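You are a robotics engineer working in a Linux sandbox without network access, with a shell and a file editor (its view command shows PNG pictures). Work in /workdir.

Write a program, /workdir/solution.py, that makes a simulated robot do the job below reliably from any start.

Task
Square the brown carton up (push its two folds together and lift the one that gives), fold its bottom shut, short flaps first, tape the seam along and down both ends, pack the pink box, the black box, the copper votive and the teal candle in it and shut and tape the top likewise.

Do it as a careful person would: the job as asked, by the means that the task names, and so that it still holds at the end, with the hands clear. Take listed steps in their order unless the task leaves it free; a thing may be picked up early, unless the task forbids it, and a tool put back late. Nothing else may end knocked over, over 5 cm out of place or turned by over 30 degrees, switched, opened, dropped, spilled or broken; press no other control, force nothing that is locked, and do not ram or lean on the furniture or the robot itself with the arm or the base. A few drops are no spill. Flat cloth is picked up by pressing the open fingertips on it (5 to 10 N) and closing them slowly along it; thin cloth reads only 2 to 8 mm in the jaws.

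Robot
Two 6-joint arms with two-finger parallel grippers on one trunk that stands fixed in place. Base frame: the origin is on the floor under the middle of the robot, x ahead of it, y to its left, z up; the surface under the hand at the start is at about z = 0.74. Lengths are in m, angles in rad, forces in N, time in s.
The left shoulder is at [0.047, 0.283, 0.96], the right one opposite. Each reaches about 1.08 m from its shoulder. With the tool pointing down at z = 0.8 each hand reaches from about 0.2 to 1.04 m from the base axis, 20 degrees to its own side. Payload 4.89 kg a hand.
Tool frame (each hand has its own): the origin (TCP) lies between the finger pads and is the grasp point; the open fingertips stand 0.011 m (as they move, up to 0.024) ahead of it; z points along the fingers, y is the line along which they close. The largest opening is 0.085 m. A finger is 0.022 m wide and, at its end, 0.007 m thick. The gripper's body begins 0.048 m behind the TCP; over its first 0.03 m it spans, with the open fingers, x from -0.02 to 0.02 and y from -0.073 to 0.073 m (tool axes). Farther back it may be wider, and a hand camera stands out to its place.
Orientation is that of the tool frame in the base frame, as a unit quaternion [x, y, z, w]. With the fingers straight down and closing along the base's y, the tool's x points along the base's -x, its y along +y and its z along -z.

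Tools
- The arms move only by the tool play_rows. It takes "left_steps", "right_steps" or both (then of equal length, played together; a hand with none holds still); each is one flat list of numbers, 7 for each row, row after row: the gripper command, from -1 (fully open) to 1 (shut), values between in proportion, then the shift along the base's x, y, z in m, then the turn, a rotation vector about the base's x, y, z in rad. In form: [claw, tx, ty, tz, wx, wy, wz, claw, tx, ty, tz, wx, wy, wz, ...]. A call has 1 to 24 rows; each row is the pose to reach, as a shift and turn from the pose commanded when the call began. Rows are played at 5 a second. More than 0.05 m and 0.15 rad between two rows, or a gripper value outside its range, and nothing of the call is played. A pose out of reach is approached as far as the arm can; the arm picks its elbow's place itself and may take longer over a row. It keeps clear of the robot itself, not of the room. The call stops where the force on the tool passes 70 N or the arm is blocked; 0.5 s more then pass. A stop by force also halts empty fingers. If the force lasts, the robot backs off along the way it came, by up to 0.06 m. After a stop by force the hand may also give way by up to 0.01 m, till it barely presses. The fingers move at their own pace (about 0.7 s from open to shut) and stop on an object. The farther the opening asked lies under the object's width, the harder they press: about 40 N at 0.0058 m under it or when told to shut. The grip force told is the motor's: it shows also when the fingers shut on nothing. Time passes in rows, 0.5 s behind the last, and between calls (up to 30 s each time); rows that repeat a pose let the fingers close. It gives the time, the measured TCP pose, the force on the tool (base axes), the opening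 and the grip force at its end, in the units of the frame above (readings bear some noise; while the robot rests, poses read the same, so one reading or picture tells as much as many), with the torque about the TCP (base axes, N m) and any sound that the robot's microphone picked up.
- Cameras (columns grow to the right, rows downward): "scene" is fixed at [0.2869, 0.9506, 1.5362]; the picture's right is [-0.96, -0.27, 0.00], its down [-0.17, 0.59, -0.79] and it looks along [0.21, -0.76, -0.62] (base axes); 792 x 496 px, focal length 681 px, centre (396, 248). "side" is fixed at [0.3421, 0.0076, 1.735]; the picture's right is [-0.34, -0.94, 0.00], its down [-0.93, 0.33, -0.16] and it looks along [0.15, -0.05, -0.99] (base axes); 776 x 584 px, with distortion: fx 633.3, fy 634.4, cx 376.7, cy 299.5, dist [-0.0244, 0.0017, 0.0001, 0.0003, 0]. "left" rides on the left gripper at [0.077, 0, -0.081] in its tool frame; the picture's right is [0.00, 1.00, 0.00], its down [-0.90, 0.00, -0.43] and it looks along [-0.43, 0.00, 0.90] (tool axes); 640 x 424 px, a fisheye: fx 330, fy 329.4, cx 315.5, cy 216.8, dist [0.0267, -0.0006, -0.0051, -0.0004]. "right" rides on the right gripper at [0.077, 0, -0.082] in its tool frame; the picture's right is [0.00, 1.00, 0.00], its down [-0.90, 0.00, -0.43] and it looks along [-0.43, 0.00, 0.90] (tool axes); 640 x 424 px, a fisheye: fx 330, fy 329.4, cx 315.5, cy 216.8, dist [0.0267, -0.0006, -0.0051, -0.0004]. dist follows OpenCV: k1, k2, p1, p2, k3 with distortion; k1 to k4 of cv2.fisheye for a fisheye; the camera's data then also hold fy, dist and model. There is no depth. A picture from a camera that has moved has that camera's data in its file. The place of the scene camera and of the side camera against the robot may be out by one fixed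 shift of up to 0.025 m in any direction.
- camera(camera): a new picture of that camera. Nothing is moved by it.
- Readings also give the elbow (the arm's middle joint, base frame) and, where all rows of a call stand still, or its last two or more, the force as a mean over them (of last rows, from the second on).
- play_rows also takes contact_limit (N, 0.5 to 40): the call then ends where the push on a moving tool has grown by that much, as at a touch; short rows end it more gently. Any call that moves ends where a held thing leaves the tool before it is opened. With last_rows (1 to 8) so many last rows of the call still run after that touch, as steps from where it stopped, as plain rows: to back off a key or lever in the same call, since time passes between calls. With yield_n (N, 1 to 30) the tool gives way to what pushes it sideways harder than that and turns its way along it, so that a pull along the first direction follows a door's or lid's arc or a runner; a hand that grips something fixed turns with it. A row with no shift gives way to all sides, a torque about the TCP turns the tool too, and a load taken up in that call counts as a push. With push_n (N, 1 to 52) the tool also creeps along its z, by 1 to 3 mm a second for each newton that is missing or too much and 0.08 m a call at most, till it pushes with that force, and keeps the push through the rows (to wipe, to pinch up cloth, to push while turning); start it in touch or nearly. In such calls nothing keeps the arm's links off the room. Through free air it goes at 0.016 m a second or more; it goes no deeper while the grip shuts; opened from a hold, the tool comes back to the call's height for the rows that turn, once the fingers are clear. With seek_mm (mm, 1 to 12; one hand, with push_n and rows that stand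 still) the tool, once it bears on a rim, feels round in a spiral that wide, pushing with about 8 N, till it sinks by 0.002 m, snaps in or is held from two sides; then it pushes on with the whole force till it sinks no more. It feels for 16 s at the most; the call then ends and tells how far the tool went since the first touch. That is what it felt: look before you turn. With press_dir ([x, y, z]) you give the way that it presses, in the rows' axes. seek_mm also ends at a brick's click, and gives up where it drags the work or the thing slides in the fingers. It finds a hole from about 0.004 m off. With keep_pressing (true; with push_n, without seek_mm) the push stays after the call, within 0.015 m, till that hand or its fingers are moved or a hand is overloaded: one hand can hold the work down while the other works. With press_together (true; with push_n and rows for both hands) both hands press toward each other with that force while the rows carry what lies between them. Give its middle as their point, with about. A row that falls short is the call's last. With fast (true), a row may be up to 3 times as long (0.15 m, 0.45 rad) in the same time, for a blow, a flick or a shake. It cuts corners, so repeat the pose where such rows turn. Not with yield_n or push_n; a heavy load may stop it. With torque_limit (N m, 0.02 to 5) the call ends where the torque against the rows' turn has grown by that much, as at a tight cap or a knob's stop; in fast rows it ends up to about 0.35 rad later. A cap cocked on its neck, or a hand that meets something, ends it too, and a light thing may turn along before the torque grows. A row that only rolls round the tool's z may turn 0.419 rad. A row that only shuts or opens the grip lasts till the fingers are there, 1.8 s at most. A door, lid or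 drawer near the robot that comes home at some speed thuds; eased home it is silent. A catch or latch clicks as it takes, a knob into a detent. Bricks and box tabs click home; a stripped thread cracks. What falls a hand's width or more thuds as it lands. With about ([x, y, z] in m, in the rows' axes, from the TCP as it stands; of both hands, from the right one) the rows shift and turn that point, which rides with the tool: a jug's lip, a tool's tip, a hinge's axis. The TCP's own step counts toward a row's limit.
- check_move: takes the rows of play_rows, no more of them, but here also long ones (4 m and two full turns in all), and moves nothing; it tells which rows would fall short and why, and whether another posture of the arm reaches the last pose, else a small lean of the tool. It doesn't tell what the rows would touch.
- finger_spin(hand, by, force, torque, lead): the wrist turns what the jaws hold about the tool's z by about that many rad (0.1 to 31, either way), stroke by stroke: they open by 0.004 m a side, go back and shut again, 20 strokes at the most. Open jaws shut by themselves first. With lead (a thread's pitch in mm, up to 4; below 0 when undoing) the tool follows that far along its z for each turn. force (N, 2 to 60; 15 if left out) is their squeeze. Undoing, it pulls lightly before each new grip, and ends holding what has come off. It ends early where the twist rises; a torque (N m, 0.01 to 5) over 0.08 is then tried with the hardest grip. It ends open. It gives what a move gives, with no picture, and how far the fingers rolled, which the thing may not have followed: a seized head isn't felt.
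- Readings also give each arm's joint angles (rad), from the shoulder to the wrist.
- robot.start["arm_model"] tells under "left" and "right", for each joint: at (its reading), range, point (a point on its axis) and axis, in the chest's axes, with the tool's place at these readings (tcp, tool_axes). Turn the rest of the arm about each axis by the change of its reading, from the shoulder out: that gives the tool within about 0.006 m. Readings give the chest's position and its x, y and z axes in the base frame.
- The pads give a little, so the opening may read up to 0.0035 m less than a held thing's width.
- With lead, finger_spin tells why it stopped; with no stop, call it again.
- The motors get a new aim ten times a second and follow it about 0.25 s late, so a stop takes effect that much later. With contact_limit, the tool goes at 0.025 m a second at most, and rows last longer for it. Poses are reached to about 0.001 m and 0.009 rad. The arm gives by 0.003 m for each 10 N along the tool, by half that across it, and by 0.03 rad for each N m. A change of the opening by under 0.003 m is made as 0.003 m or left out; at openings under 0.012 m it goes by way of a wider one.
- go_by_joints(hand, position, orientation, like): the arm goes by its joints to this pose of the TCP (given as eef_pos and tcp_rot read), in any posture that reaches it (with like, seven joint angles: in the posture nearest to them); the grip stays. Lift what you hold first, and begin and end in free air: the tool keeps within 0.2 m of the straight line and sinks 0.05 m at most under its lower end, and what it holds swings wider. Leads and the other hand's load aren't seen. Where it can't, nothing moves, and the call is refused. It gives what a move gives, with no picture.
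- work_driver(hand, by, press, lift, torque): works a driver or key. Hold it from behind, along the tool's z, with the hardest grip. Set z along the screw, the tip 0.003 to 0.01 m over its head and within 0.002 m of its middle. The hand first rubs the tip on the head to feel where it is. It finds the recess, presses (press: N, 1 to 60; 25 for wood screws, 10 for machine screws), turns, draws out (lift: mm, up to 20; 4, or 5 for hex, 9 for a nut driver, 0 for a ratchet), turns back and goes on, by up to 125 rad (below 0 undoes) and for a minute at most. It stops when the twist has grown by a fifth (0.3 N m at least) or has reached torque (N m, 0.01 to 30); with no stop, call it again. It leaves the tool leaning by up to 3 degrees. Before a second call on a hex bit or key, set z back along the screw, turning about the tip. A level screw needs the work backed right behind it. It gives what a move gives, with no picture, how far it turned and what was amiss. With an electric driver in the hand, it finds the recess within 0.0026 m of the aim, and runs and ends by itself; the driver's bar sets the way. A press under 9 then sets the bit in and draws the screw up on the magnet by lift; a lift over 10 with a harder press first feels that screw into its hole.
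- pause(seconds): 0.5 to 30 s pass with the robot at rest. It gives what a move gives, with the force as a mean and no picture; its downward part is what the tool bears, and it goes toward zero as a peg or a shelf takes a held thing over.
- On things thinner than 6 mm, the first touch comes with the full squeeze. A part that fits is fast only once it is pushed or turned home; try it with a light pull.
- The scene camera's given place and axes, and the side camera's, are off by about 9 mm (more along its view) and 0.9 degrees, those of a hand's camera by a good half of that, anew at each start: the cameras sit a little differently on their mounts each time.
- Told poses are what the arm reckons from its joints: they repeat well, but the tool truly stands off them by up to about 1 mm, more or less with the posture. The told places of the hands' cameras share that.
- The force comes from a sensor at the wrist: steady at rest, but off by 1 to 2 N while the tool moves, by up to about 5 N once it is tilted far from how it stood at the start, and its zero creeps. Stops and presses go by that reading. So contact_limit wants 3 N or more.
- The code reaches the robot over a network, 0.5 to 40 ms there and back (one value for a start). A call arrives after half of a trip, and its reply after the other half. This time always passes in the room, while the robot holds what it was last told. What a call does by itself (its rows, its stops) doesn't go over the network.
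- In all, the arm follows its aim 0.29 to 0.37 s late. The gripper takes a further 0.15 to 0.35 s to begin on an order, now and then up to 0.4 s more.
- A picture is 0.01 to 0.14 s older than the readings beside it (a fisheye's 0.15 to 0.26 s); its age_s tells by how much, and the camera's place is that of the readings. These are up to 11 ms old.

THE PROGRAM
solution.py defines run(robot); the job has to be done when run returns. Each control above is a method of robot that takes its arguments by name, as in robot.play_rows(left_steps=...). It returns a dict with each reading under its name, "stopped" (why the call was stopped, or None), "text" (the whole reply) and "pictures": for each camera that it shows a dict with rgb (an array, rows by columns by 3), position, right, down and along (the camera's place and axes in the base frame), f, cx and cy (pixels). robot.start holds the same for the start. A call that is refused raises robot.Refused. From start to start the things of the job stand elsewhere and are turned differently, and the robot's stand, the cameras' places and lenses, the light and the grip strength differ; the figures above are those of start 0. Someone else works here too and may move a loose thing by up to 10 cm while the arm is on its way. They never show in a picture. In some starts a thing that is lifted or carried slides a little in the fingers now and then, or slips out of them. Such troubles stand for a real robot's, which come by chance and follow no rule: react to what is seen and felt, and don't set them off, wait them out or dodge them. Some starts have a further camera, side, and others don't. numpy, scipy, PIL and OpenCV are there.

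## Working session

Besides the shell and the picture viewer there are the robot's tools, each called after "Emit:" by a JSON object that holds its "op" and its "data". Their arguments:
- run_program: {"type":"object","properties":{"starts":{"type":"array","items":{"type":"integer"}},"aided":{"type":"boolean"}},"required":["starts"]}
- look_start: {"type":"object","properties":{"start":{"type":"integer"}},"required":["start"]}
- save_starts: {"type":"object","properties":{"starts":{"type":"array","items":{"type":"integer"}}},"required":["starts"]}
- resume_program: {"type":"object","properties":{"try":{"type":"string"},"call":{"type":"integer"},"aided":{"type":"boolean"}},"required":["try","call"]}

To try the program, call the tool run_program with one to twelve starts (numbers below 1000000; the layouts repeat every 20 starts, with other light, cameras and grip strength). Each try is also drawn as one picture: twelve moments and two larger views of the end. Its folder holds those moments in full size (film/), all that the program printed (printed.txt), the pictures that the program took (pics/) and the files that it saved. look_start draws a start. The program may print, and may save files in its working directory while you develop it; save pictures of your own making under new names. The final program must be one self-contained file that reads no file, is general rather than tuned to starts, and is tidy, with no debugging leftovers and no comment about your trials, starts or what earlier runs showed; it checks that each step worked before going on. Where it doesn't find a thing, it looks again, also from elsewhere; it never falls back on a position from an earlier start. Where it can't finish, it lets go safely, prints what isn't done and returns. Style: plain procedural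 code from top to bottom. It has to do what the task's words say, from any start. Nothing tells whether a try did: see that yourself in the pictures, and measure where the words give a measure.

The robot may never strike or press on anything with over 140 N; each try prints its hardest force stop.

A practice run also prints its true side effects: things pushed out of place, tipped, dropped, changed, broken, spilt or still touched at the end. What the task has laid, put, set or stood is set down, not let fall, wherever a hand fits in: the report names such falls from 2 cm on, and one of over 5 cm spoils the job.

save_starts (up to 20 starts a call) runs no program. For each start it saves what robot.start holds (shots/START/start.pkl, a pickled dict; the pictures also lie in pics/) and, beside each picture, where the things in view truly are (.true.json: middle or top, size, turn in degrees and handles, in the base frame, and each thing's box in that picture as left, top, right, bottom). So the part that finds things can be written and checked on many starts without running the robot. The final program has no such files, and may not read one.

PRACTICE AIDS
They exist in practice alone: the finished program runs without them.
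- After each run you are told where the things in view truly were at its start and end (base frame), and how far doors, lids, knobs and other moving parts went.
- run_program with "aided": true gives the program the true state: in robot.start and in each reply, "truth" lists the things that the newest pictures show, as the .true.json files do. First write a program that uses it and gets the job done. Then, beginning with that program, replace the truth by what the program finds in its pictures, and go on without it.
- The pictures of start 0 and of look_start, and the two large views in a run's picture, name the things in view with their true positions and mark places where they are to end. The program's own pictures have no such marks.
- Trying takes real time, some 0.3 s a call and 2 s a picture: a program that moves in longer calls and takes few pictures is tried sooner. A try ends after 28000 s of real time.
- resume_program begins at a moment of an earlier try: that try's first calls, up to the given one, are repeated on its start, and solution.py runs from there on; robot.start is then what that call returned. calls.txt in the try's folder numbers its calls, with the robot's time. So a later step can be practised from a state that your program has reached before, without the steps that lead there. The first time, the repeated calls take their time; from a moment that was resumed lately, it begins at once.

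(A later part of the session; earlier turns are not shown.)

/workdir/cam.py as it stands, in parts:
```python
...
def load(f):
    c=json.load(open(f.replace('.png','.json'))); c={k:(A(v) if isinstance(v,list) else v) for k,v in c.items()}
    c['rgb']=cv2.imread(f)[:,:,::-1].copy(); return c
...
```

View /workdir/v/a.png

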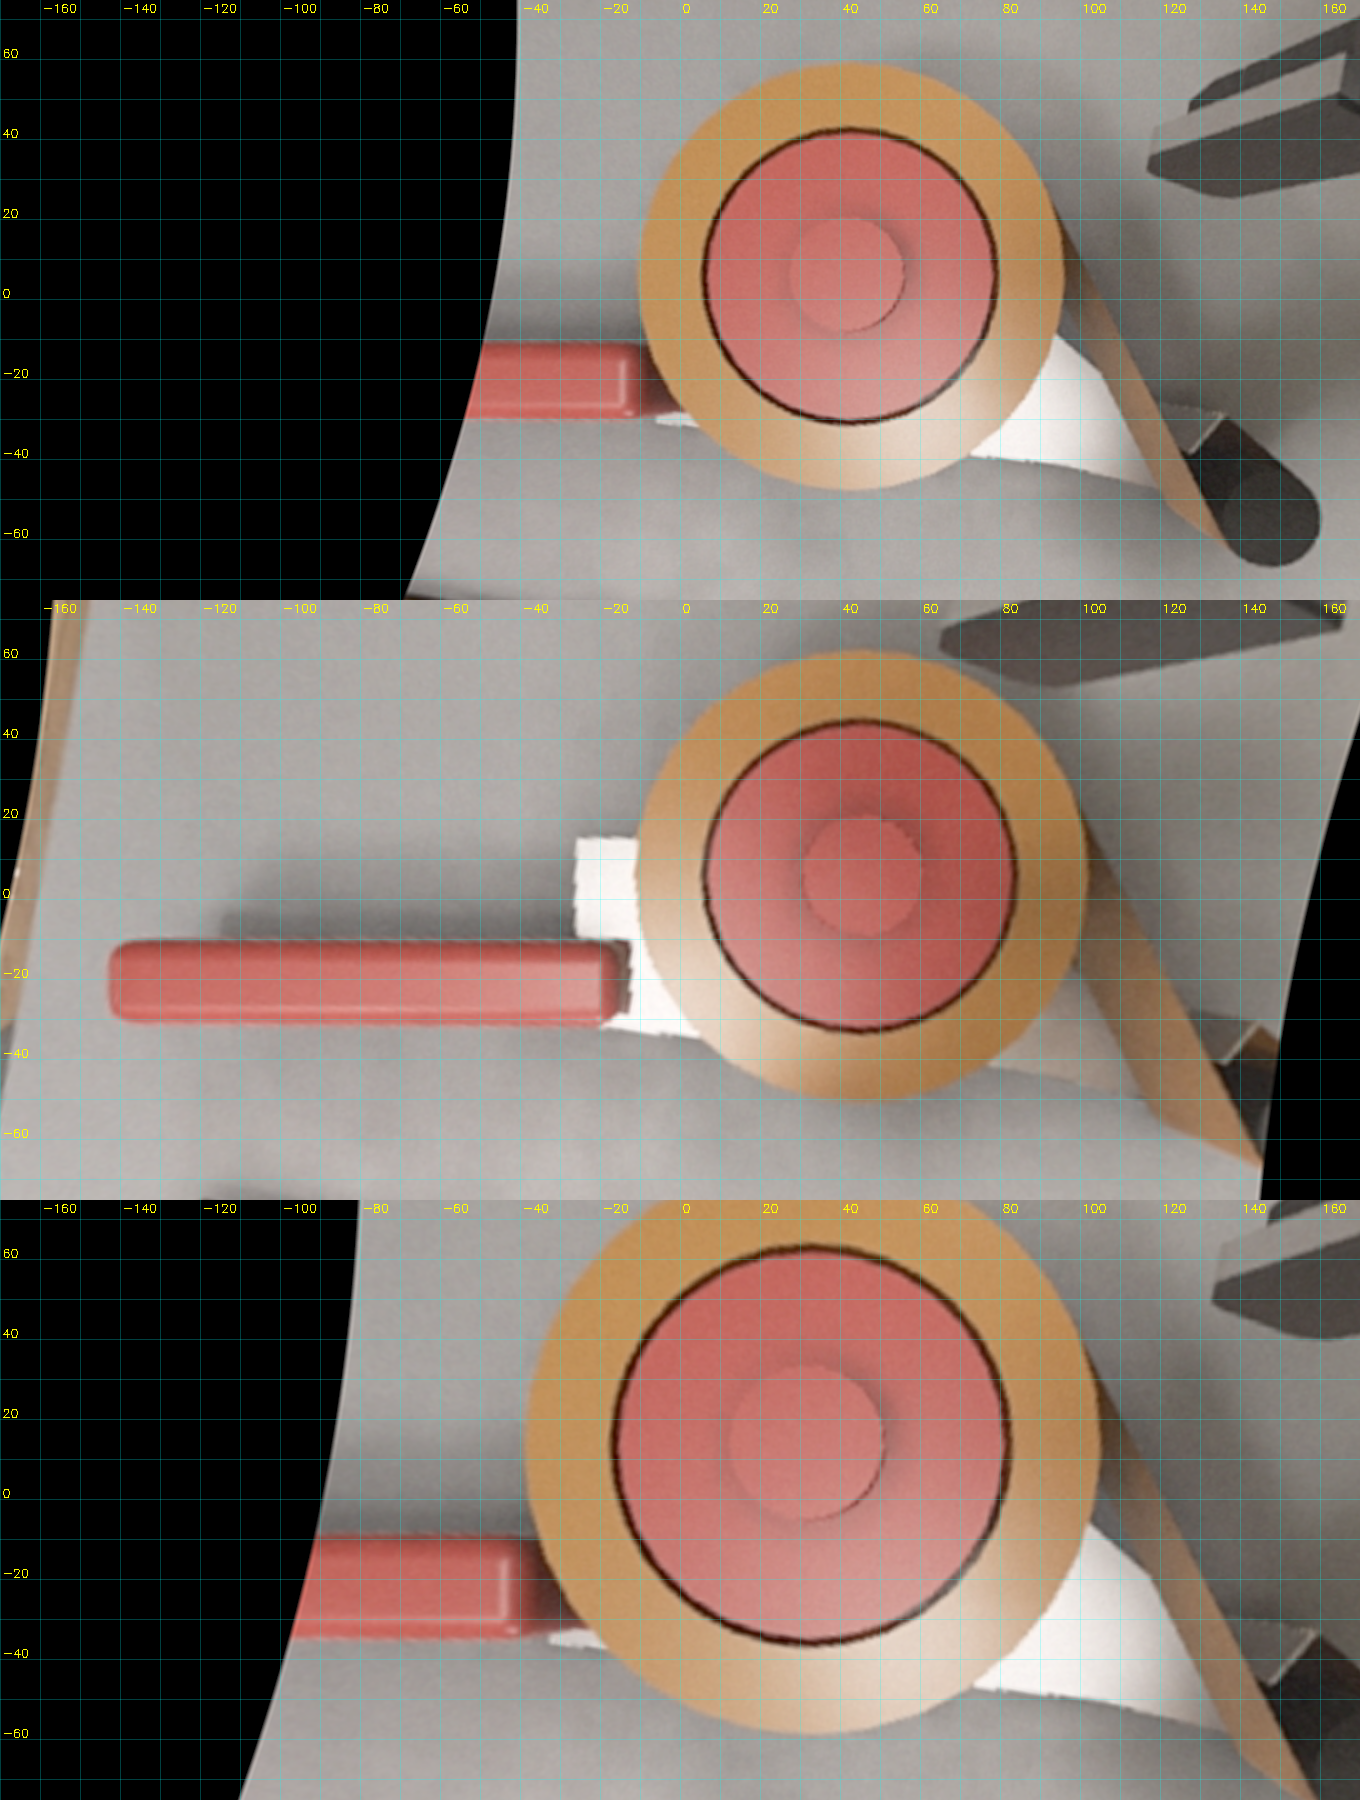

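```bash
cd /workdir; python3 -c "import mujoco; print(mujoco.__version__)"; python3 - <<'E'
import importlib.metadata as m
print(sorted((d.metadata['Name'],d.version) for d in m.distributions()))
E
python3 --version; which gcc g++ cc
```

```text
3.10.0
[('PyOpenGL', '3.1.10'), ('absl-py', '2.2.2'), ('etils', '1.12.0'), ('fsspec', '2024.12.0'), ('glfw', '2.10.0'), ('importlib_resources', '6.4.4'), ('mujoco', '3.10.0'), ('numpy', '2.3.5'), ('opencv-python-headless', '4.12.0.88'), ('pillow', '12.3.0'), ('scipy', '1.16.1'), ('typing_extensions', '4.15.0'), ('zipp', '3.21.0')]
Python 3.13.15which: no gcc in (/usr/local/sbin:/usr/local/bin:/usr/sbin:/usr/bin:/sbin:/bin)
which: no g++ in (/usr/local/sbin:/usr/local/bin:/usr/sbin:/usr/bin:/sbin:/bin)
which: no cc in (/usr/local/sbin:/usr/local/bin:/usr/sbin:/usr/bin:/sbin:/bin)
```

```bash
cd /workdir; cat > lib.py <<'E'
import numpy as np, cv2, pickle, os
from scipy.spatial.transform import Rotation as Rot
A=lambda *v: np.array(v[0] if len(v)==1 else v,float)
X,Y,Z=np.eye(3)
rad=np.radians
HANDS=('left','right')
S={'cmd':{},'at':{},'grip':{'left':-1.,'right':-1.}}
def unit(v): return A(v)/np.linalg.norm(v)
def pose(p,R=np.eye(3)):
    T=np.eye(4); T[:3,:3]=R; T[:3,3]=p; return T
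def rot(axis,deg): return Rot.from_rotvec(unit(axis)*rad(deg)).as_matrix()
def tool(p,z,x=None,y=None):
    z=unit(z)
    if x is None: x=np.cross(y,z)
    x=unit(A(x)-z*(A(x)@z))
    return pose(p,np.c_[x,np.cross(z,x),z])
def shift(*d): return pose(A(*d))
def about(p,axis,deg):
    R=rot(axis,deg); return pose(A(p)-R@A(p),R)
inv=np.linalg.inv
def claw(w): return float(np.clip(1-2*w/0.085,-1,1))
def ahead(w): return 0.011+0.013*(1-(w/0.085)**2)
def note(r,sync=False):
    if 'left_eef_pos' in r:
        S['r']=r
        for h in HANDS:
            S['at'][h]=pose(r[h+'_eef_pos'],Rot.from_quat(r[h+'_tcp_rot']).as_matrix())
            if sync is True or (sync and h in sync): S['cmd'][h]=S['at'][h].copy()
    return r
def begin(robot):
    S['robot']=robot; note(robot.start,True)
    for h in HANDS:
        S['grip'][h]=1. if robot.start[h+'_finger_force']>5 else claw(robot.start[h+'_opening'])
def delta(T0,T1): return T1[:3,3]-T0[:3,3],Rot.from_matrix(T1[:3,:3]@T0[:3,:3].T).as_rotvec()
def blend(T0,T1,s):
    d,w=delta(T0,T1); return pose(T0[:3,3]+s*d,Rot.from_rotvec(s*w).as_matrix()@T0[:3,:3])
def go(left=None,right=None,step=0.04,turn=0.14,lg=None,rg=None,hold=0,**kw):
    paths={h:([p] if isinstance(p,np.ndarray) else list(p)) for h,p in(('left',left),('right',right)) if p is not None}
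    for h,g in(('left',lg),('right',rg)):
        if g is not None:
            S['grip'][h]=claw(g); paths.setdefault(h,[S['cmd'][h]])
    m=max(map(len,paths.values()))
    paths={h:[S['cmd'][h]]+p+[p[-1]]*(m-len(p)) for h,p in paths.items()}
    rows={h:[] for h in paths}
    for i in range(m):
        n=max(1,max(int(np.ceil(max(np.linalg.norm(d)/step,np.linalg.norm(w)/turn)-1e-6)) for d,w in(delta(p[i],p[i+1]) for p in paths.values())))
        for h,p in paths.items(): rows[h]+=[blend(p[i],p[i+1],(k+1)/n) for k in range(n)]
    for h in rows: rows[h]+=[rows[h][-1]]*hold
    N=len(rows[h]); calls=-(-N//24); per=-(-N//calls)
    for a in range(0,N,per):
        args={h+'_steps':[float(v) for T in rows[h][a:a+per] for v in(S['grip'][h],*np.concatenate(delta(S['cmd'][h],T)))] for h in rows}
        r=S['robot'].play_rows(**args,**kw)
        for h in rows: S['cmd'][h]=rows[h][a:a+per][-1]
        note(r,list(rows) if r['stopped'] or 'push_n' in kw or 'yield_n' in kw else False)
        if r['stopped']:
            print('  stopped:',r['stopped']); break
        for h in rows:
            d,w=delta(S['cmd'][h],S['at'][h])
            if np.linalg.norm(d)>.01 or np.linalg.norm(w)>.08: print('  short',h,d.round(3),w.round(2),extra(r))
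    return r
def extra(r):
    return ' | '.join(l for l in r['text'].split('\n') if not l.startswith(('left_','right_','time','chest','left joints','right joints')))
def rep(tag=''):
    r=S['r']
    print('%s t=%.1f'%(tag,r['time']),*['%s p%s F%s T%s o%.4f'%(h[0],np.round(r[h+'_eef_pos'],4).tolist(),r[h+'_contact_force'],r[h+'_ft_torque'],r[h+'_opening']) for h in HANDS],extra(r))
def snap(*cams):
    T={}
    for c in cams or ('scene',):
        r=S['robot'].camera(camera=c)
        T.update({t['name'].replace('brown carton ',''):t for t in r.get('truth',{'things':[]})['things']} if isinstance(r.get('truth'),dict) else {t['name'].replace('brown carton ',''):t for t in r.get('truth',[])})
    S['T']=T
    c=T.get('brown carton',{})
    print('   truth',c.get('centre'),c.get('yaw'),c.get('tilt'),' '.join('%s=%d'%(''.join(w[0] for w in n.split()),t['now']) for n,t in sorted(T.items()) if 'now' in t and 'lamp' not in n))
    return T
def look(cam,target,up):
    al=unit(A(target)-A(cam)); dn=-A(up); dn=unit(dn-al*(dn@al))
    R=np.c_[np.cross(dn,al),dn,al]@np.c_[[0,1,0],[-0.9024,0,-0.4309],[-0.4309,0,0.9024]].T
    return pose(A(cam)-R@A(0.077,0,-0.081),Rot.from_matrix(R).as_matrix())
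def tip(p,z,x=None,y=None,w=0.):
    return tool(A(p)-unit(z)*ahead(w),z,x,y)
E
cat > mk <<'E'
#!/bin/bash
cat lib.py "$@" > solution.py; python3 -m py_compile solution.py; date
E
chmod +x mk
cat > e1.py <<'E'
def run(robot):
    begin(robot)
    snap('side')
    x=0.545; w=0.06
    def R(y,z,t): return tip([x,y,z],[0,np.sin(rad(t)),-np.cos(rad(t))],x=[0,1,0],w=w)
    def L(y,z,t): return tip([x,y,z],[0,-np.sin(rad(t)),-np.cos(rad(t))],x=[0,1,0],w=w)
    go(L(.285,.95,0),R(-.125,.95,0),lg=w,rg=w)
    go(L(.285,.76,0),R(-.125,.76,0))
    rep('above'); snap('scene','right','left')
E
./mk e1.py; python3 -c "
import json
for s in range(20):
    import glob,numpy as np
    T={}
    for f in glob.glob(f'shots/{s}/pics/*.true.json'):
        for t in json.load(open(f))['things']: T[t['name']]=t
    c=T['brown carton']; a=np.radians(c['yaw']+90); ex=np.array([np.cos(a),np.sin(a)]); ey=np.array([-ex[1],ex[0]]); o=np.array(c['centre'][:2])-.08*ey
    f=lambda p:(round(float((np.array(p[:2])-o)@ex),3),round(float((np.array(p[:2])-o)@ey),3))
    print(s,o.round(3),c['yaw']+90,[(n.split()[0],f(T[n]['centre'])) for n in('pink box','black box','copper votive','teal candle','red tape gun','carton leaflet') if n in T])
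"
```

```text
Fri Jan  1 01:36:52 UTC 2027
0 [0.545 0.08 ] 0.0 [('pink', (-0.08, -0.354)), ('black', (0.1, -0.335)), ('copper', (-0.033, -0.23)), ('teal', (0.014, -0.363)), ('red', (0.004, 0.294)), ('carton', (0.339, 0.0))]
1 [0.602 0.17 ] -10.0 [('pink', (-0.008, -0.269)), ('black', (0.13, -0.289)), ('copper', (0.178, -0.157)), ('teal', (-0.117, -0.322)), ('red', (-0.048, 0.303)), ('carton', (0.282, 0.097))]
2 [0.505 0.158] 14.0 [('pink', (-0.173, -0.244)), ('black', (0.051, -0.221)), ('copper', (-0.248, -0.183)), ('teal', (-0.292, -0.348)), ('red', (0.04, 0.295)), ('carton', (0.273, -0.207))]
3 [0.758 0.092] -16.0 [('pink', (0.075, -0.351)), ('black', (-0.131, -0.272)), ('copper', (-0.189, -0.065)), ('teal', (-0.269, -0.119))]
4 [0.383 0.072] 27.0 [('pink', (-0.238, -0.179)), ('black', (0.043, -0.319)), ('copper', (-0.102, -0.309)), ('teal', (-0.176, -0.266)), ('red', (0.203, 0.283)), ('carton', (0.292, -0.219))]
5 [0.495 0.18 ] 0.0 [('pink', (0.116, -0.265)), ('black', (-0.03, -0.231)), ('copper', (0.005, -0.322)), ('teal', (-0.084, -0.374)), ('red', (0.004, 0.294))]
6 [0.491 0.067] 8.0 [('pink', (-0.204, -0.105)), ('black', (0.182, -0.253)), ('copper', (-0.055, -0.236)), ('teal', (-0.135, -0.221)), ('red', (0.027, 0.436)), ('carton', (0.29, 0.167))]
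7 [0.529 0.092] 8.0 [('pink', (0.124, -0.272)), ('black', (-0.05, -0.286)), ('copper', (-0.173, -0.179)), ('teal', (-0.016, -0.212)), ('red', (0.044, 0.345)), ('carton', (0.32, 0.033))]
8 [0.445 0.13 ] 0.0 [('pink', (0.086, -0.243)), ('black', (0.076, -0.345)), ('copper', (-0.158, -0.319)), ('teal', (0.192, -0.299)), ('red', (0.004, 0.294))]
9 [0.699 0.034] -41.0 [('pink', (-0.014, -0.367)), ('black', (-0.121, -0.379)), ('copper', (-0.141, -0.257)), ('teal', (-0.272, -0.17)), ('red', (-0.015, 0.279)), ('carton', (0.228, -0.193))]
10 [0.45  0.234] -4.0 [('pink', (0.083, -0.235)), ('black', (0.215, -0.241)), ('copper', (0.048, -0.345)), ('teal', (-0.041, -0.274)), ('red', (-0.035, 0.315)), ('carton', (0.305, 0.043))]
11 [0.374 0.244] 10.0 [('pink', (0.12, -0.267)), ('black', (0.025, -0.335)), ('copper', (0.266, -0.414)), ('teal', (-0.099, -0.348)), ('red', (0.138, 0.286)), ('carton', (0.402, -0.118))]
12 [0.504 0.182] 24.0 [('pink', (0.039, -0.228)), ('black', (0.162, -0.255)), ('copper', (-0.15, -0.229)), ('teal', (-0.022, -0.308)), ('red', (0.249, 0.297))]
13 [0.424 0.13 ] -8.0 [('pink', (-0.022, -0.281)), ('black', (0.074, -0.293)), ('copper', (-0.108, -0.248)), ('teal', (0.245, -0.147)), ('red', (0.051, 0.304)), ('carton', (0.381, 0.076))]
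14 [0.618 0.06 ] -45.0 [('pink', (0.158, -0.23)), ('black', (0.049, -0.234)), ('copper', (-0.122, -0.3)), ('teal', (-0.17, -0.197)), ('red', (0.004, 0.294)), ('carton', (0.339, -0.001))]
15 [0.402 0.149] -1.0 [('pink', (0.181, -0.24)), ('black', (0.299, -0.34)), ('copper', (-0.077, -0.255)), ('teal', (-0.025, -0.398)), ('red', (0.113, 0.317)), ('carton', (0.393, -0.055))]
16 [0.328 0.068] 2.0 [('pink', (0.04, -0.212)), ('black', (0.282, -0.28)), ('copper', (-0.064, -0.249)), ('teal', (0.068, -0.322)), ('red', (0.093, 0.307)), ('carton', (0.386, 0.084))]
17 [0.573 0.103] 1.0 [('pink', (-0.009, -0.252)), ('black', (-0.029, -0.349)), ('copper', (-0.182, -0.201)), ('teal', (-0.213, -0.363)), ('red', (-0.021, 0.299)), ('carton', (0.276, -0.114))]
18 [0.469 0.083] 21.0 [('pink', (-0.084, -0.237)), ('black', (-0.002, -0.334)), ('copper', (-0.221, -0.204)), ('teal', (-0.202, -0.316)), ('red', (0.193, 0.266)), ('carton', (0.315, -0.183))]
19 [0.432 0.118] -14.0 [('pink', (-0.028, -0.356)), ('black', (0.005, -0.233)), ('copper', (0.088, -0.215)), ('teal', (0.174, -0.225)), ('red', (-0.076, 0.301)), ('carton', (0.288, 0.104))]
```

```bash
cd /workdir; cat > e1.py <<'E'
def run(robot):
    begin(robot)
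    print(robot.start['truth'] if not isinstance(robot.start['truth'],list) else 'list')
    snap('side')
    x=0.545; w=0.06
    def R(y,z,t): return tip([x,y,z],[0,np.sin(rad(t)),-np.cos(rad(t))],x=[0,1,0],w=w)
    def L(y,z,t): return tip([x,y,z],[0,-np.sin(rad(t)),-np.cos(rad(t))],x=[0,1,0],w=w)
    go(L(.20,.95,0),R(-.05,.95,0),lg=w,rg=w)
    go(L(.20,.77,0),R(-.05,.77,0))
    rep('above')
    go(right=R(-.05,.74,0),contact_limit=4); rep('touch r')
    go(left=L(.20,.74,0),contact_limit=4); rep('touch l')
    go(shift(0,0,0)@S['cmd']['left'],S['cmd']['right'],hold=3); rep('still')
    snap('side')
    go(shift(0,.02,0)@S['cmd']['left'],shift(0,.02,0)@S['cmd']['right'],step=.005); rep('slid')
    snap('side')
    go(L(.22,.78,0),R(-.03,.78,0))
    go(L(.305,.78,0),R(-.107,.78,0))
    go(L(.302,.743,0),R(-.105,.743,0)); rep('down')
    snap('scene','left','right')
    go(left=L(.297,.743,0)); rep('l')
    for k in range(1,6):
        go(right=R(-.105+.003*k,.743,0),hold=2); rep('push'); snap('side')
    snap('scene','left','right')
E
./mk e1.py
```

```text
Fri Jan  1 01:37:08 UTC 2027
```

Emit:
{"op": "run_program", "data": {"starts": [0], "aided": true}}

```text
start 0: the program ran to its end; ended at 23 s after 29 calls; force stops 0; side effects: carton back is still touched; picture: runs/003_start0/film.png
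truly, at the start (base frame, m): brown carton middle [0.545, 0.16, 0.742], turned -90.0 degrees; pink box middle [0.465, -0.274, 0.763], turned 117.0 degrees; brown carton inside top [0.5, 0.16, 0.823], turned -90.0 degrees; black box middle [0.645, -0.255, 0.757], turned 0.0 degrees; copper votive middle [0.512, -0.15, 0.771], turned 135.0 degrees; teal candle middle [0.559, -0.283, 0.773], turned 24.0 degrees; brown carton left top flap middle [0.632, 0.185, 0.748], turned to 0.0 degrees (shut 90.0, open 0.0); brown carton front top flap middle [0.636, 0.16, 0.742], turned to 0.0 degrees (shut 90.0, open 0.0); brown carton left wall middle [0.545, 0.185, 0.748], turned to 2.0 degrees (shut 90.0, open 0.0); red tape gun middle [0.549, 0.374, 0.769], turned 10.0 degrees; carton leaflet middle [0.884, 0.08, 0.873], turned -90.0 degrees; brown carton left bottom flap middle [0.458, 0.185, 0.748], turned to 0.0 degrees (shut 90.0, open 0.0); brown carton back top flap middle [0.636, 0.0, 0.751], turned to 0.0 degrees (shut 90.0, open 0.0); brown carton front bottom flap middle [0.454, 0.16, 0.742], turned to 0.0 degrees (shut 90.0, open 0.0); brown carton back wall middle [0.545, 0.0, 0.751], turned to 178.0 degrees (shut 90.0, open 0.0); brown carton right top flap middle [0.632, -0.025, 0.745], turned to -0.0 degrees (shut 90.0, open 0.0)
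truly, at the end (base frame, m): brown carton middle [0.546, 0.178, 0.745], turned -90.0 degrees; pink box middle [0.465, -0.274, 0.763], turned 117.0 degrees; brown carton inside top [0.502, 0.175, 0.827], turned -90.0 degrees; black box middle [0.645, -0.255, 0.757], turned 0.0 degrees; copper votive middle [0.512, -0.15, 0.771], turned 135.0 degrees; teal candle middle [0.559, -0.283, 0.773], turned 24.0 degrees; red tape gun middle [0.549, 0.374, 0.769], turned 10.0 degrees; brown carton left wall middle [0.546, 0.203, 0.753], turned to 2.0 degrees (shut 90.0, open 0.0); brown carton back wall middle [0.547, 0.018, 0.749], turned to 178.0 degrees (shut 90.0, open 0.0); brown carton left bottom flap middle [0.459, 0.202, 0.753], turned to 0.0 degrees (shut 90.0, open 0.0); brown carton left top flap middle [0.633, 0.203, 0.753], turned to 0.0 degrees (shut 90.0, open 0.0); brown carton back bottom flap middle [0.456, 0.017, 0.749], turned to 0.0 degrees (shut 90.0, open 0.0); brown carton back top flap middle [0.639, 0.018, 0.749], turned to 0.0 degrees (shut 90.0, open 0.0); brown carton front bottom flap middle [0.455, 0.177, 0.745], turned to 0.0 degrees (shut 90.0, open 0.0); brown carton front top flap middle [0.637, 0.179, 0.745], turned to -0.0 degrees (shut 90.0, open 0.0); carton leaflet middle [0.884, 0.08, 0.873], turned -90.0 degrees
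truly, parts that move: brown carton left top flap turns from 90 (shut) to 0 (open) degrees: 0 at the start, 0 to 0 on the way, 0 at the end; brown carton front top flap turns from 90 (shut) to 0 (open) degrees: 0 at the start, 0 to 0 on the way, -0 at the end; brown carton left wall turns from 90 (shut) to 0 (open) degrees: 2 at the start, 2 to 2 on the way, 2 at the end; brown carton left bottom flap turns from 90 (shut) to 0 (open) degrees: 0 at the start, 0 to 0 on the way, 0 at the end; brown carton back top flap turns from 90 (shut) to 0 (open) degrees: 0 at the start, 0 to 0 on the way, 0 at the end; brown carton front bottom flap turns from 90 (shut) to 0 (open) degrees: 0 at the start, 0 to 0 on the way, 0 at the end; brown carton back wall turns from 90 (shut) to 0 (open) degrees: 178 at the start, 178 to 178 on the way, 178 at the end; brown carton right top flap turns from 90 (shut) to 0 (open) degrees: -0 at the start, -0 to -0 on the way, 0 at the end
4, 1.1] T[-0.05, 0.01, -0.01] o0.0603 stopped in row 1 (left hand): the force on the tool changed by as much as was asked; the commanded pose now lies on the row's line, as far along as the tool got
still t=9.8 l p[0.5449, 0.2006, 0.7708] F[-0.7, -0.4, 0.4] T[0.06, -0.09, -0.01] o0.0603 r p[0.5454, -0.0498, 0.7707] F[0.3, 0.3, 0.7] T[-0.04, 0.04, -0.02] o0.0603 
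   truth [0.545, 0.16, 0.743] -90.0 1 btf=0 bw=178 fbf=0 ftf=0 lbf=0 ltf=0 lw=2 rbf=0 rtf=0 rw=2
slid t=11.3 l p[0.5449, 0.2202, 0.7705] F[-0.6, -0.9, 0.8] T[0.08, -0.1, 0.01] o0.0603 r p[0.5457, -0.0301, 0.7707] F[0.4, -1.2, 1.5] T[0.05, -0.01, -0.04] o0.0603 
   truth [0.544, 0.164, 0.743] -89.0 1 bbf=0 btf=0 bw=178 ftf=0 lbf=0 ltf=0 lw=2 rbf=0 rtf=0 rw=2
down t=15.5 l p[0.5445, 0.3015, 0.7604] F[-0.6, 0.0, 0.4] T[0.01, -0.09, -0.01] o0.0603 r p[0.5454, -0.1054, 0.7663] F[-0.7, -3.1, 12.4] T[0.0, 0.13, 0.04] o0.0601 
   truth [0.544, 0.164, 0.745] -89.0 2 bbf=0 btf=0 bw=178 fbf=0 ftf=0 lbf=0 ltf=0 lw=2 rbf=0 rtf=0 rw=2
l t=16.4 l p[0.5444, 0.2969, 0.7608] F[-0.2, 0.1, 0.4] T[0.0, -0.03, -0.01] o0.0603 r p[0.5454, -0.1054, 0.7664] F[-0.7, -3.0, 12.4] T[-0.03, 0.11, 0.05] o0.0601 
push t=17.7 l p[0.5445, 0.2969, 0.7608] F[-0.5, 0.1, 0.2] T[0.0, -0.06, -0.01] o0.0603 r p[0.5458, -0.1029, 0.7662] F[-0.8, -4.7, 12.1] T[0.02, 0.16, 0.05] o0.0601 
   truth [0.545, 0.166, 0.745] -89.0 2 bbf=0 btf=0 bw=178 fbf=0 ftf=0 lbf=0 ltf=0 lw=2
push t=19.1 l p[0.5445, 0.2969, 0.7608] F[-0.4, 0.2, 0.4] T[-0.01, -0.05, -0.01] o0.0603 r p[0.5458, -0.0998, 0.7662] F[-0.4, -5.1, 11.9] T[0.09, 0.05, 0.01] o0.0601 
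   truth [0.545, 0.169, 0.745] -89.0 2 bbf=0 btf=0 bw=178 fbf=0 ftf=0 lbf=0 ltf=0 lw=2
push t=20.4 l p[0.5445, 0.2969, 0.7608] F[-0.5, 0.0, 0.4] T[0.02, -0.06, 0.0] o0.0603 r p[0.5457, -0.0969, 0.7662] F[-0.2, -5.2, 11.5] T[0.1, 0.01, 0.03] o0.0601 
   truth [0.546, 0.172, 0.745] -90.0 2 bbf=0 btf=0 bw=178 fbf=0 ftf=0 lbf=0 ltf=0 lw=2
push t=21.7 l p[0.5445, 0.2969, 0.7608] F[-0.4, 0.1, 0.0] T[0.01, -0.05, 0.0] o0.0603 r p[0.546, -0.0943, 0.7663] F[0.1, -5.0, 11.2] T[0.07, 0.01, -0.01] o0.0601 
   truth [0.546, 0.175, 0.745] -90.0 2 bbf=0 btf=0 bw=178 fbf=0 ftf=0 lbf=0 ltf=0 lw=2
push t=23.0 l p[0.5445, 0.2969, 0.7608] F[-0.5, -0.2, 0.2] T[0.05, -0.07, 0.0] o0.0603 r p[0.5462, -0.0915, 0.7663] F[0.5, -4.8, 11.3] T[0.05, 0.05, 0.0] o0.0601 
   truth [0.546, 0.178, 0.745] -90.0 2 bbf=0 btf=0 bw=178 fbf=0 ftf=0 lbf=0 ltf=0 lw=2
   truth [0.546, 0.178, 0.745] -90.0 2 bbf=0 btf=0 bw=178 fbf=0 ftf=0 lbf=0 ltf=0 lw=2
```

```bash
cd /workdir; cat > e1.py <<'E'
def run(robot):
    begin(robot)
    snap('side')
    x=0.545; w=0.06
    def R(y,z,t): return tip([x,y,z],[0,np.sin(rad(t)),-np.cos(rad(t))],x=[0,1,0],w=w)
    def L(y,z,t): return tip([x,y,z],[0,-np.sin(rad(t)),-np.cos(rad(t))],x=[0,1,0],w=w)
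    go(L(.30,.95,0),R(.03,.95,0),lg=w,rg=w)
    go(right=R(.03,.77,0))
    go(right=R(.03,.748,0),step=.01); rep('touch r')
    go(right=R(.045,.748,0),step=.005); rep('slid')
    T=snap('side')
    yl=T['brown carton']['centre'][1]+.105; yr=yl-.37
    go(right=R(.045,.78,0))
    go(L(yl+.02,.78,0),R(yr-.018,.78,0))
    go(L(yl+.02,.743,0),R(yr-.018,.743,0)); rep('down')
    snap('scene','left','right')
    go(left=L(yl+.013,.743,0)); rep('l')
    for k in range(1,6):
        go(right=R(yr-.016+.002*k,.743,0),hold=2); rep('push'); snap('side')
    snap('scene','left','right')
E
./mk e1.py
```

```text
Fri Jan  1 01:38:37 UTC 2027
```

Emit:
{"op": "run_program", "data": {"starts": [0], "aided": true}}

```text
start 0: the program ran to its end; ended at 20 s after 26 calls; force stops 0; side effects: carton is still touched; carton right is still touched; carton back is still touched; carton left is still touched; picture: runs/004_start0/film.png
truly, at the start (base frame, m): brown carton middle [0.545, 0.16, 0.742], turned -90.0 degrees; pink box middle [0.465, -0.274, 0.763], turned 117.0 degrees; brown carton inside top [0.5, 0.16, 0.823], turned -90.0 degrees; black box middle [0.645, -0.255, 0.757], turned 0.0 degrees; copper votive middle [0.512, -0.15, 0.771], turned 135.0 degrees; teal candle middle [0.559, -0.283, 0.773], turned 24.0 degrees; brown carton left top flap middle [0.632, 0.185, 0.748], turned to 0.0 degrees (shut 90.0, open 0.0); brown carton front top flap middle [0.636, 0.16, 0.742], turned to 0.0 degrees (shut 90.0, open 0.0); brown carton left wall middle [0.545, 0.185, 0.748], turned to 2.0 degrees (shut 90.0, open 0.0); red tape gun middle [0.549, 0.374, 0.769], turned 10.0 degrees; carton leaflet middle [0.884, 0.08, 0.873], turned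 -90.0 degrees; brown carton left bottom flap middle [0.458, 0.185, 0.748], turned to 0.0 degrees (shut 90.0, open 0.0); brown carton back top flap middle [0.636, 0.0, 0.751], turned to 0.0 degrees (shut 90.0, open 0.0); brown carton front bottom flap middle [0.454, 0.16, 0.742], turned to 0.0 degrees (shut 90.0, open 0.0); brown carton back wall middle [0.545, 0.0, 0.751], turned to 178.0 degrees (shut 90.0, open 0.0); brown carton right top flap middle [0.632, -0.025, 0.745], turned to -0.0 degrees (shut 90.0, open 0.0)
truly, at the end (base frame, m): brown carton middle [0.549, 0.176, 0.742], turned -90.0 degrees; pink box middle [0.465, -0.274, 0.763], turned 117.0 degrees; brown carton inside top [0.505, 0.176, 0.823], turned -90.0 degrees; black box middle [0.645, -0.255, 0.757], turned 0.0 degrees; copper votive middle [0.512, -0.152, 0.771], turned 135.0 degrees; teal candle middle [0.559, -0.283, 0.773], turned 24.0 degrees; brown carton left wall middle [0.549, 0.201, 0.748], turned to 2.0 degrees (shut 90.0, open 0.0); red tape gun middle [0.549, 0.374, 0.769], turned 10.0 degrees; brown carton back wall middle [0.55, 0.016, 0.751], turned to 178.0 degrees (shut 90.0, open 0.0); brown carton left bottom flap middle [0.462, 0.201, 0.748], turned to 0.0 degrees (shut 90.0, open 0.0); brown carton left top flap middle [0.637, 0.201, 0.748], turned to 0.0 degrees (shut 90.0, open 0.0); brown carton back bottom flap middle [0.458, 0.016, 0.751], turned to 0.0 degrees (shut 90.0, open 0.0); brown carton front bottom flap middle [0.458, 0.176, 0.742], turned to 0.0 degrees (shut 90.0, open 0.0); brown carton back top flap middle [0.641, 0.016, 0.751], turned to 0.0 degrees (shut 90.0, open 0.0); brown carton front top flap middle [0.641, 0.176, 0.742], turned to 0.0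 degrees (shut 90.0, open 0.0); carton leaflet middle [0.884, 0.08, 0.873], turned -90.0 degrees
truly, parts that move: brown carton left top flap turns from 90 (shut) to 0 (open) degrees: 0 at the start, 0 to 0 on the way, 0 at the end; brown carton front top flap turns from 90 (shut) to 0 (open) degrees: 0 at the start, 0 to 0 on the way, 0 at the end; brown carton left wall turns from 90 (shut) to 0 (open) degrees: 2 at the start, 2 to 2 on the way, 2 at the end; brown carton left bottom flap turns from 90 (shut) to 0 (open) degrees: 0 at the start, 0 to 0 on the way, 0 at the end; brown carton back top flap turns from 90 (shut) to 0 (open) degrees: 0 at the start, 0 to 0 on the way, 0 at the end; brown carton front bottom flap turns from 90 (shut) to 0 (open) degrees: 0 at the start, 0 to 0 on the way, 0 at the end; brown carton back wall turns from 90 (shut) to 0 (open) degrees: 178 at the start, 178 to 178 on the way, 178 at the end; brown carton right top flap turns from 90 (shut) to 0 (open) degrees: -0 at the start, -0 to -0 on the way, 0 at the end
   truth [0.545, 0.16, 0.742] -90.0 0 btf=0 bw=178 fbf=0 ftf=0 lbf=0 ltf=0 lw=2 rtf=0
touch r t=7.1 l p[0.5445, 0.3, 0.968] F[-1.0, -0.3, 0.2] T[0.04, -0.14, -0.01] o0.0603 r p[0.5444, 0.0307, 0.7709] F[-1.6, -1.7, 13.8] T[0.13, 0.26, 0.0] o0.0616 
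  stopped: stopped in row 3 (right hand): the held thing left the tool; the commanded pose is now the measured one
slid t=9.1 l p[0.5448, 0.3001, 0.9678] F[-1.0, -0.1, -0.4] T[0.04, -0.14, 0.01] o0.0603 r p[0.5449, 0.0457, 0.7716] F[0.5, 0.0, 3.0] T[-0.02, 0.07, -0.01] o0.0601 stopped in row 3 (right hand): the held thing left the tool; the commanded pose is now the measured one
   truth [0.549, 0.173, 0.744] -90.0 1 bbf=0 btf=0 bw=178 fbf=0 ftf=0 lbf=0 lw=2 rbf=0 rtf=0 rw=2
down t=12.6 l p[0.5444, 0.2982, 0.7609] F[-0.2, -0.5, 0.6] T[0.05, -0.04, 0.01] o0.0603 r p[0.5449, -0.11, 0.7594] F[0.5, 0.6, 1.0] T[-0.05, 0.05, -0.02] o0.0601 
   truth [0.549, 0.173, 0.742] -90.0 0 bbf=0 btf=0 bw=178 fbf=0 ftf=0 lbf=0 ltf=0 lw=2 rbf=0 rtf=0 rw=2
l t=13.5 l p[0.545, 0.2913, 0.7608] F[-0.5, -0.1, 0.1] T[0.03, -0.06, -0.02] o0.0603 r p[0.5449, -0.11, 0.7593] F[0.1, 0.0, 1.1] T[0.01, 0.0, -0.01] o0.0601 
push t=14.8 l p[0.545, 0.2912, 0.7608] F[-0.5, -0.4, 0.0] T[0.07, -0.06, -0.01] o0.0603 r p[0.5445, -0.1059, 0.7596] F[0.2, 0.2, 0.4] T[-0.03, 0.02, -0.01] o0.0601 
   truth [0.549, 0.173, 0.742] -90.0 0 bbf=0 btf=0 bw=178 fbf=0 ftf=0 lbf=0 ltf=0 lw=2
push t=16.1 l p[0.545, 0.2912, 0.7608] F[-0.6, -0.2, 0.1] T[0.03, -0.08, -0.02] o0.0603 r p[0.5448, -0.104, 0.7596] F[0.4, 0.1, 0.4] T[0.0, 0.05, 0.0] o0.0601 
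   truth [0.549, 0.173, 0.742] -90.0 0 bbf=0 btf=0 bw=178 fbf=0 ftf=0 lbf=0 ltf=0 lw=2
push t=17.4 l p[0.5451, 0.2911, 0.7608] F[-0.1, -0.3, -0.1] T[0.04, -0.02, -0.01] o0.0603 r p[0.5453, -0.1017, 0.7599] F[0.4, -0.3, 0.1] T[0.02, 0.05, 0.01] o0.0601 
   truth [0.549, 0.174, 0.742] -90.0 0 bbf=0 btf=0 bw=178 fbf=0 ftf=0 lbf=0 ltf=0 lw=2
push t=18.8 l p[0.5451, 0.2915, 0.7608] F[-0.6, 1.4, 0.2] T[0.09, -0.06, -0.08] o0.0603 r p[0.5448, -0.1003, 0.7597] F[0.6, -2.4, 0.2] T[0.02, 0.03, 0.0] o0.0601 
   truth [0.549, 0.175, 0.742] -90.0 0 bbf=0 btf=0 bw=178 fbf=0 ftf=0 lbf=0 ltf=0 lw=2
push t=20.1 l p[0.545, 0.292, 0.7606] F[-0.6, 4.5, 0.1] T[0.07, -0.06, -0.15] o0.0603 r p[0.5455, -0.0994, 0.7597] F[0.1, -4.9, 0.2] T[-0.06, -0.02, 0.06] o0.0601 
   truth [0.549, 0.176, 0.742] -90.0 0 bbf=0 btf=0 bw=178 fbf=0 ftf=0 lbf=0 ltf=0 lw=2
   truth [0.549, 0.176, 0.742] -90.0 0 bbf=0 btf=0 bw=178 fbf=0 ftf=0 lbf=0 ltf=0 lw=2
```

```bash
cd /workdir; ls runs/*/pics | tail -12
```

```text
021_side.json
021_side.png
024_side.json
024_side.png
026_side.json
026_side.png
027_scene.json
027_scene.png
028_left.json
028_left.png
029_right.json
029_right.png
```

```bash
cd /workdir; cat > e1.py <<'E'
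def run(robot):
    begin(robot)
    for k in range(2):
        go(right=shift(0,.002,0)@S['cmd']['right'],hold=2); rep('push'); snap('side')
    P0=S['cmd']['right'].copy()
    for a in (2,4,7,10,15,20,30):
        go(right=shift(0,.16*(1-np.cos(rad(a+2))),.16*np.sin(rad(a)))@P0,hold=2,step=.01); rep('a%d'%a); snap('side')
    snap('scene','left','right')
E
./mk e1.py
```

```text
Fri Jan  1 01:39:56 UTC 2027
```

Emit:
{"op": "resume_program", "data": {"try": "004_start0", "call": 22, "aided": true}}

```text
start 0: the program ran to its end; ended at 33 s after 21 calls; force stops 0; side effects: carton right is still touched; carton left is still touched; picture: runs/005_start0/film.png
truly, at the start (base frame, m): brown carton middle [0.545, 0.16, 0.742], turned -90.0 degrees; pink box middle [0.465, -0.274, 0.763], turned 117.0 degrees; brown carton inside top [0.5, 0.16, 0.823], turned -90.0 degrees; black box middle [0.645, -0.255, 0.757], turned 0.0 degrees; copper votive middle [0.512, -0.15, 0.771], turned 135.0 degrees; teal candle middle [0.559, -0.283, 0.773], turned 24.0 degrees; brown carton left top flap middle [0.632, 0.185, 0.748], turned to 0.0 degrees (shut 90.0, open 0.0); brown carton front top flap middle [0.636, 0.16, 0.742], turned to 0.0 degrees (shut 90.0, open 0.0); brown carton left wall middle [0.545, 0.185, 0.748], turned to 2.0 degrees (shut 90.0, open 0.0); red tape gun middle [0.549, 0.374, 0.769], turned 10.0 degrees; carton leaflet middle [0.884, 0.08, 0.873], turned -90.0 degrees; brown carton left bottom flap middle [0.458, 0.185, 0.748], turned to 0.0 degrees (shut 90.0, open 0.0); brown carton back top flap middle [0.636, 0.0, 0.751], turned to 0.0 degrees (shut 90.0, open 0.0); brown carton front bottom flap middle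 [0.454, 0.16, 0.742], turned to 0.0 degrees (shut 90.0, open 0.0); brown carton back wall middle [0.545, 0.0, 0.751], turned to 178.0 degrees (shut 90.0, open 0.0); brown carton right top flap middle [0.632, -0.025, 0.745], turned to -0.0 degrees (shut 90.0, open 0.0)
truly, at the end (base frame, m): brown carton middle [0.55, 0.187, 0.765], turned -90.0 degrees; pink box middle [0.465, -0.274, 0.763], turned 117.0 degrees; brown carton inside top [0.505, 0.205, 0.845], turned -90.0 degrees; black box middle [0.645, -0.255, 0.757], turned 0.0 degrees; copper votive middle [0.512, -0.152, 0.771], turned 135.0 degrees; teal candle middle [0.559, -0.283, 0.773], turned 24.0 degrees; red tape gun middle [0.549, 0.374, 0.769], turned 10.0 degrees; brown carton left wall middle [0.55, 0.213, 0.766], turned to 2.0 degrees (shut 90.0, open 0.0); brown carton back wall middle [0.55, 0.033, 0.809], turned to 178.0 degrees (shut 90.0, open 0.0); brown carton left bottom flap middle [0.462, 0.213, 0.766], turned to 0.0 degrees (shut 90.0, open 0.0); brown carton right bottom flap middle [0.463, 0.007, 0.808], turned to 0.0 degrees (shut 90.0, open 0.0); brown carton left top flap middle [0.637, 0.213, 0.766], turned to 0.0 degrees (shut 90.0, open 0.0); brown carton front bottom flap middle [0.459, 0.187, 0.765], turned to -0.0 degrees (shut 90.0, open 0.0); brown carton back bottom flap middle [0.459, 0.033, 0.809], turned to 0.0 degrees (shut 90.0, open 0.0); brown carton front top flap middle [0.641, 0.187, 0.765], turned to -0.0 degrees (shut 90.0, open 0.0); brown carton back top flap middle [0.641, 0.033, 0.809], turned to 0.0 degrees (shut 90.0, open 0.0)
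truly, parts that move: brown carton left top flap turns from 90 (shut) to 0 (open) degrees: 0 at the start, 0 to 0 on the way, 0 at the end; brown carton front top flap turns from 90 (shut) to 0 (open) degrees: 0 at the start, 0 to 0 on the way, -0 at the end; brown carton left wall turns from 90 (shut) to 0 (open) degrees: 2 at the start, 2 to 2 on the way, 2 at the end; brown carton left bottom flap turns from 90 (shut) to 0 (open) degrees: 0 at the start, 0 to 0 on the way, 0 at the end; brown carton back top flap turns from 90 (shut) to 0 (open) degrees: 0 at the start, 0 to 0 on the way, 0 at the end; brown carton front bottom flap turns from 90 (shut) to 0 (open) degrees: 0 at the start, 0 to 0 on the way, -0 at the end; brown carton back wall turns from 90 (shut) to 0 (open) degrees: 178 at the start, 178 to 178 on the way, 178 at the end; brown carton right top flap turns from 90 (shut) to 0 (open) degrees: -0 at the start, -0 to -0 on the way, 0 at the end
push t=21.4 l p[0.5451, 0.2926, 0.7609] F[-0.8, 6.6, 0.3] T[0.16, -0.06, -0.2] o0.0603 r p[0.545, -0.0984, 0.7598] F[0.6, -7.5, 0.4] T[-0.06, 0.01, 0.05] o0.0601 
   truth [0.549, 0.177, 0.742] -90.0 0 bbf=0 bw=178 fbf=0 lbf=0 ltf=0 lw=2 rbf=0 rtf=0 rw=2
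push t=22.7 l p[0.5452, 0.2935, 0.7608] F[-1.1, 9.8, 0.2] T[0.2, -0.14, -0.18] o0.0603 r p[0.5455, -0.0974, 0.7598] F[0.5, -10.6, 0.6] T[-0.09, 0.0, 0.09] o0.0601 
   truth [0.55, 0.178, 0.742] -90.0 0 bbf=0 bw=178 fbf=0 lbf=0 ltf=0 lw=2 rbf=0 rtf=0 rw=2
a2 t=24.0 l p[0.5452, 0.2937, 0.7608] F[-1.2, 10.5, 0.3] T[0.19, -0.11, -0.19] o0.0603 r p[0.5451, -0.0969, 0.7645] F[0.8, -10.1, -0.9] T[-0.16, 0.03, 0.05] o0.0601 
   truth [0.549, 0.178, 0.743] -90.0 1 bbf=0 bw=178 fbf=0 lbf=0 ltf=0 lw=2 rbf=0 rtf=0 rw=2
a4 t=25.3 l p[0.5452, 0.2939, 0.7608] F[-1.3, 11.0, 0.4] T[0.22, -0.14, -0.19] o0.0603 r p[0.5452, -0.0968, 0.7698] F[0.4, -11.1, -0.9] T[-0.22, -0.03, 0.07] o0.0601 
   truth [0.549, 0.178, 0.745] -90.0 2 bbf=0 bw=178 fbf=0 lbf=0 ltf=0 lw=2 rbf=0 rtf=0 rw=2
a7 t=26.6 l p[0.5452, 0.294, 0.7608] F[-1.2, 11.2, 0.3] T[0.26, -0.14, -0.17] o0.0603 r p[0.5454, -0.0962, 0.7784] F[0.5, -12.0, -0.2] T[-0.15, -0.02, 0.06] o0.0601 
   truth [0.55, 0.179, 0.747] -90.0 3 bbf=0 bw=178 fbf=0 lbf=0 ltf=0 lw=2 rbf=0 rtf=0 rw=2
a10 t=27.9 l p[0.5453, 0.2946, 0.7608] F[-1.0, 12.7, 0.6] T[0.22, -0.08, -0.2] o0.0603 r p[0.545, -0.0951, 0.7863] F[0.8, -13.5, 0.2] T[-0.17, 0.05, 0.06] o0.0601 
   truth [0.549, 0.179, 0.749] -90.0 4 bbf=0 bw=178 fbf=0 lbf=0 ltf=0 lw=2 rbf=0 rtf=0 rw=2
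a15 t=29.5 l p[0.5451, 0.2959, 0.761] F[-1.2, 15.9, 0.4] T[0.33, -0.1, -0.18] o0.0603 r p[0.5457, -0.0924, 0.8004] F[0.3, -16.6, 0.9] T[-0.4, 0.02, 0.12] o0.0601 
   truth [0.55, 0.18, 0.753] -90.0 6 bbf=0 bw=178 fbf=0 lbf=0 ltf=0 lw=2 rbf=0 rtf=0 rw=2
a20 t=31.0 l p[0.5452, 0.297, 0.7609] F[-1.2, 19.9, 0.0] T[0.38, -0.16, -0.22] o0.0603 r p[0.5452, -0.0893, 0.8144] F[0.3, -21.6, 2.6] T[-0.38, -0.01, 0.12] o0.0601 
   truth [0.55, 0.182, 0.757] -90.0 8 bbf=0 bw=178 fbf=0 lbf=0 ltf=0 lw=2 rbf=0 rtf=0 rw=2
a30 t=32.7 l p[0.5453, 0.3003, 0.7609] F[-1.3, 31.8, -0.5] T[0.61, -0.13, -0.24] o0.0603 r p[0.5462, -0.0805, 0.8413] F[0.6, -34.6, 6.9] T[-0.5, 0.11, 0.22] o0.0601 
   truth [0.55, 0.187, 0.765] -90.0 13 bbf=0 bw=178 fbf=0 lbf=0 ltf=0 lw=2 rbf=0 rtf=0 rw=2
   truth [0.55, 0.187, 0.765] -90.0 13 bbf=0 btf=0 bw=178 fbf=0 ftf=0 lbf=0 ltf=0 lw=2 rbf=0 rtf=0 rw=2
```

```bash
cd /workdir; ls runs/005_start0/pics | tail -8; P=runs/005_start0/pics; python3 - <<'E'
import cv2,glob,numpy as np
P='runs/005_start0/pics/'
f=lambda p,n:cv2.imread(sorted(glob.glob(p+'*_%s.png'%n))[-1])
a=np.hstack([f(P,'left'),f(P,'right')])
s=f(P,'scene')[150:450,220:560]; s=cv2.resize(s,(640,565),interpolation=cv2.INTER_CUBIC)
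l=cv2.imread('runs/002_start0/pics/034_left.png')[170:290,200:336]; l=cv2.resize(l,(640,565),interpolation=cv2.INTER_CUBIC)
cv2.imwrite('v/a.png',np.vstack([a,np.hstack([s,l])]))
E
```

```text
046_side.json
046_side.png
047_scene.json
047_scene.png
048_left.json
048_left.png
049_right.json
049_right.png
```

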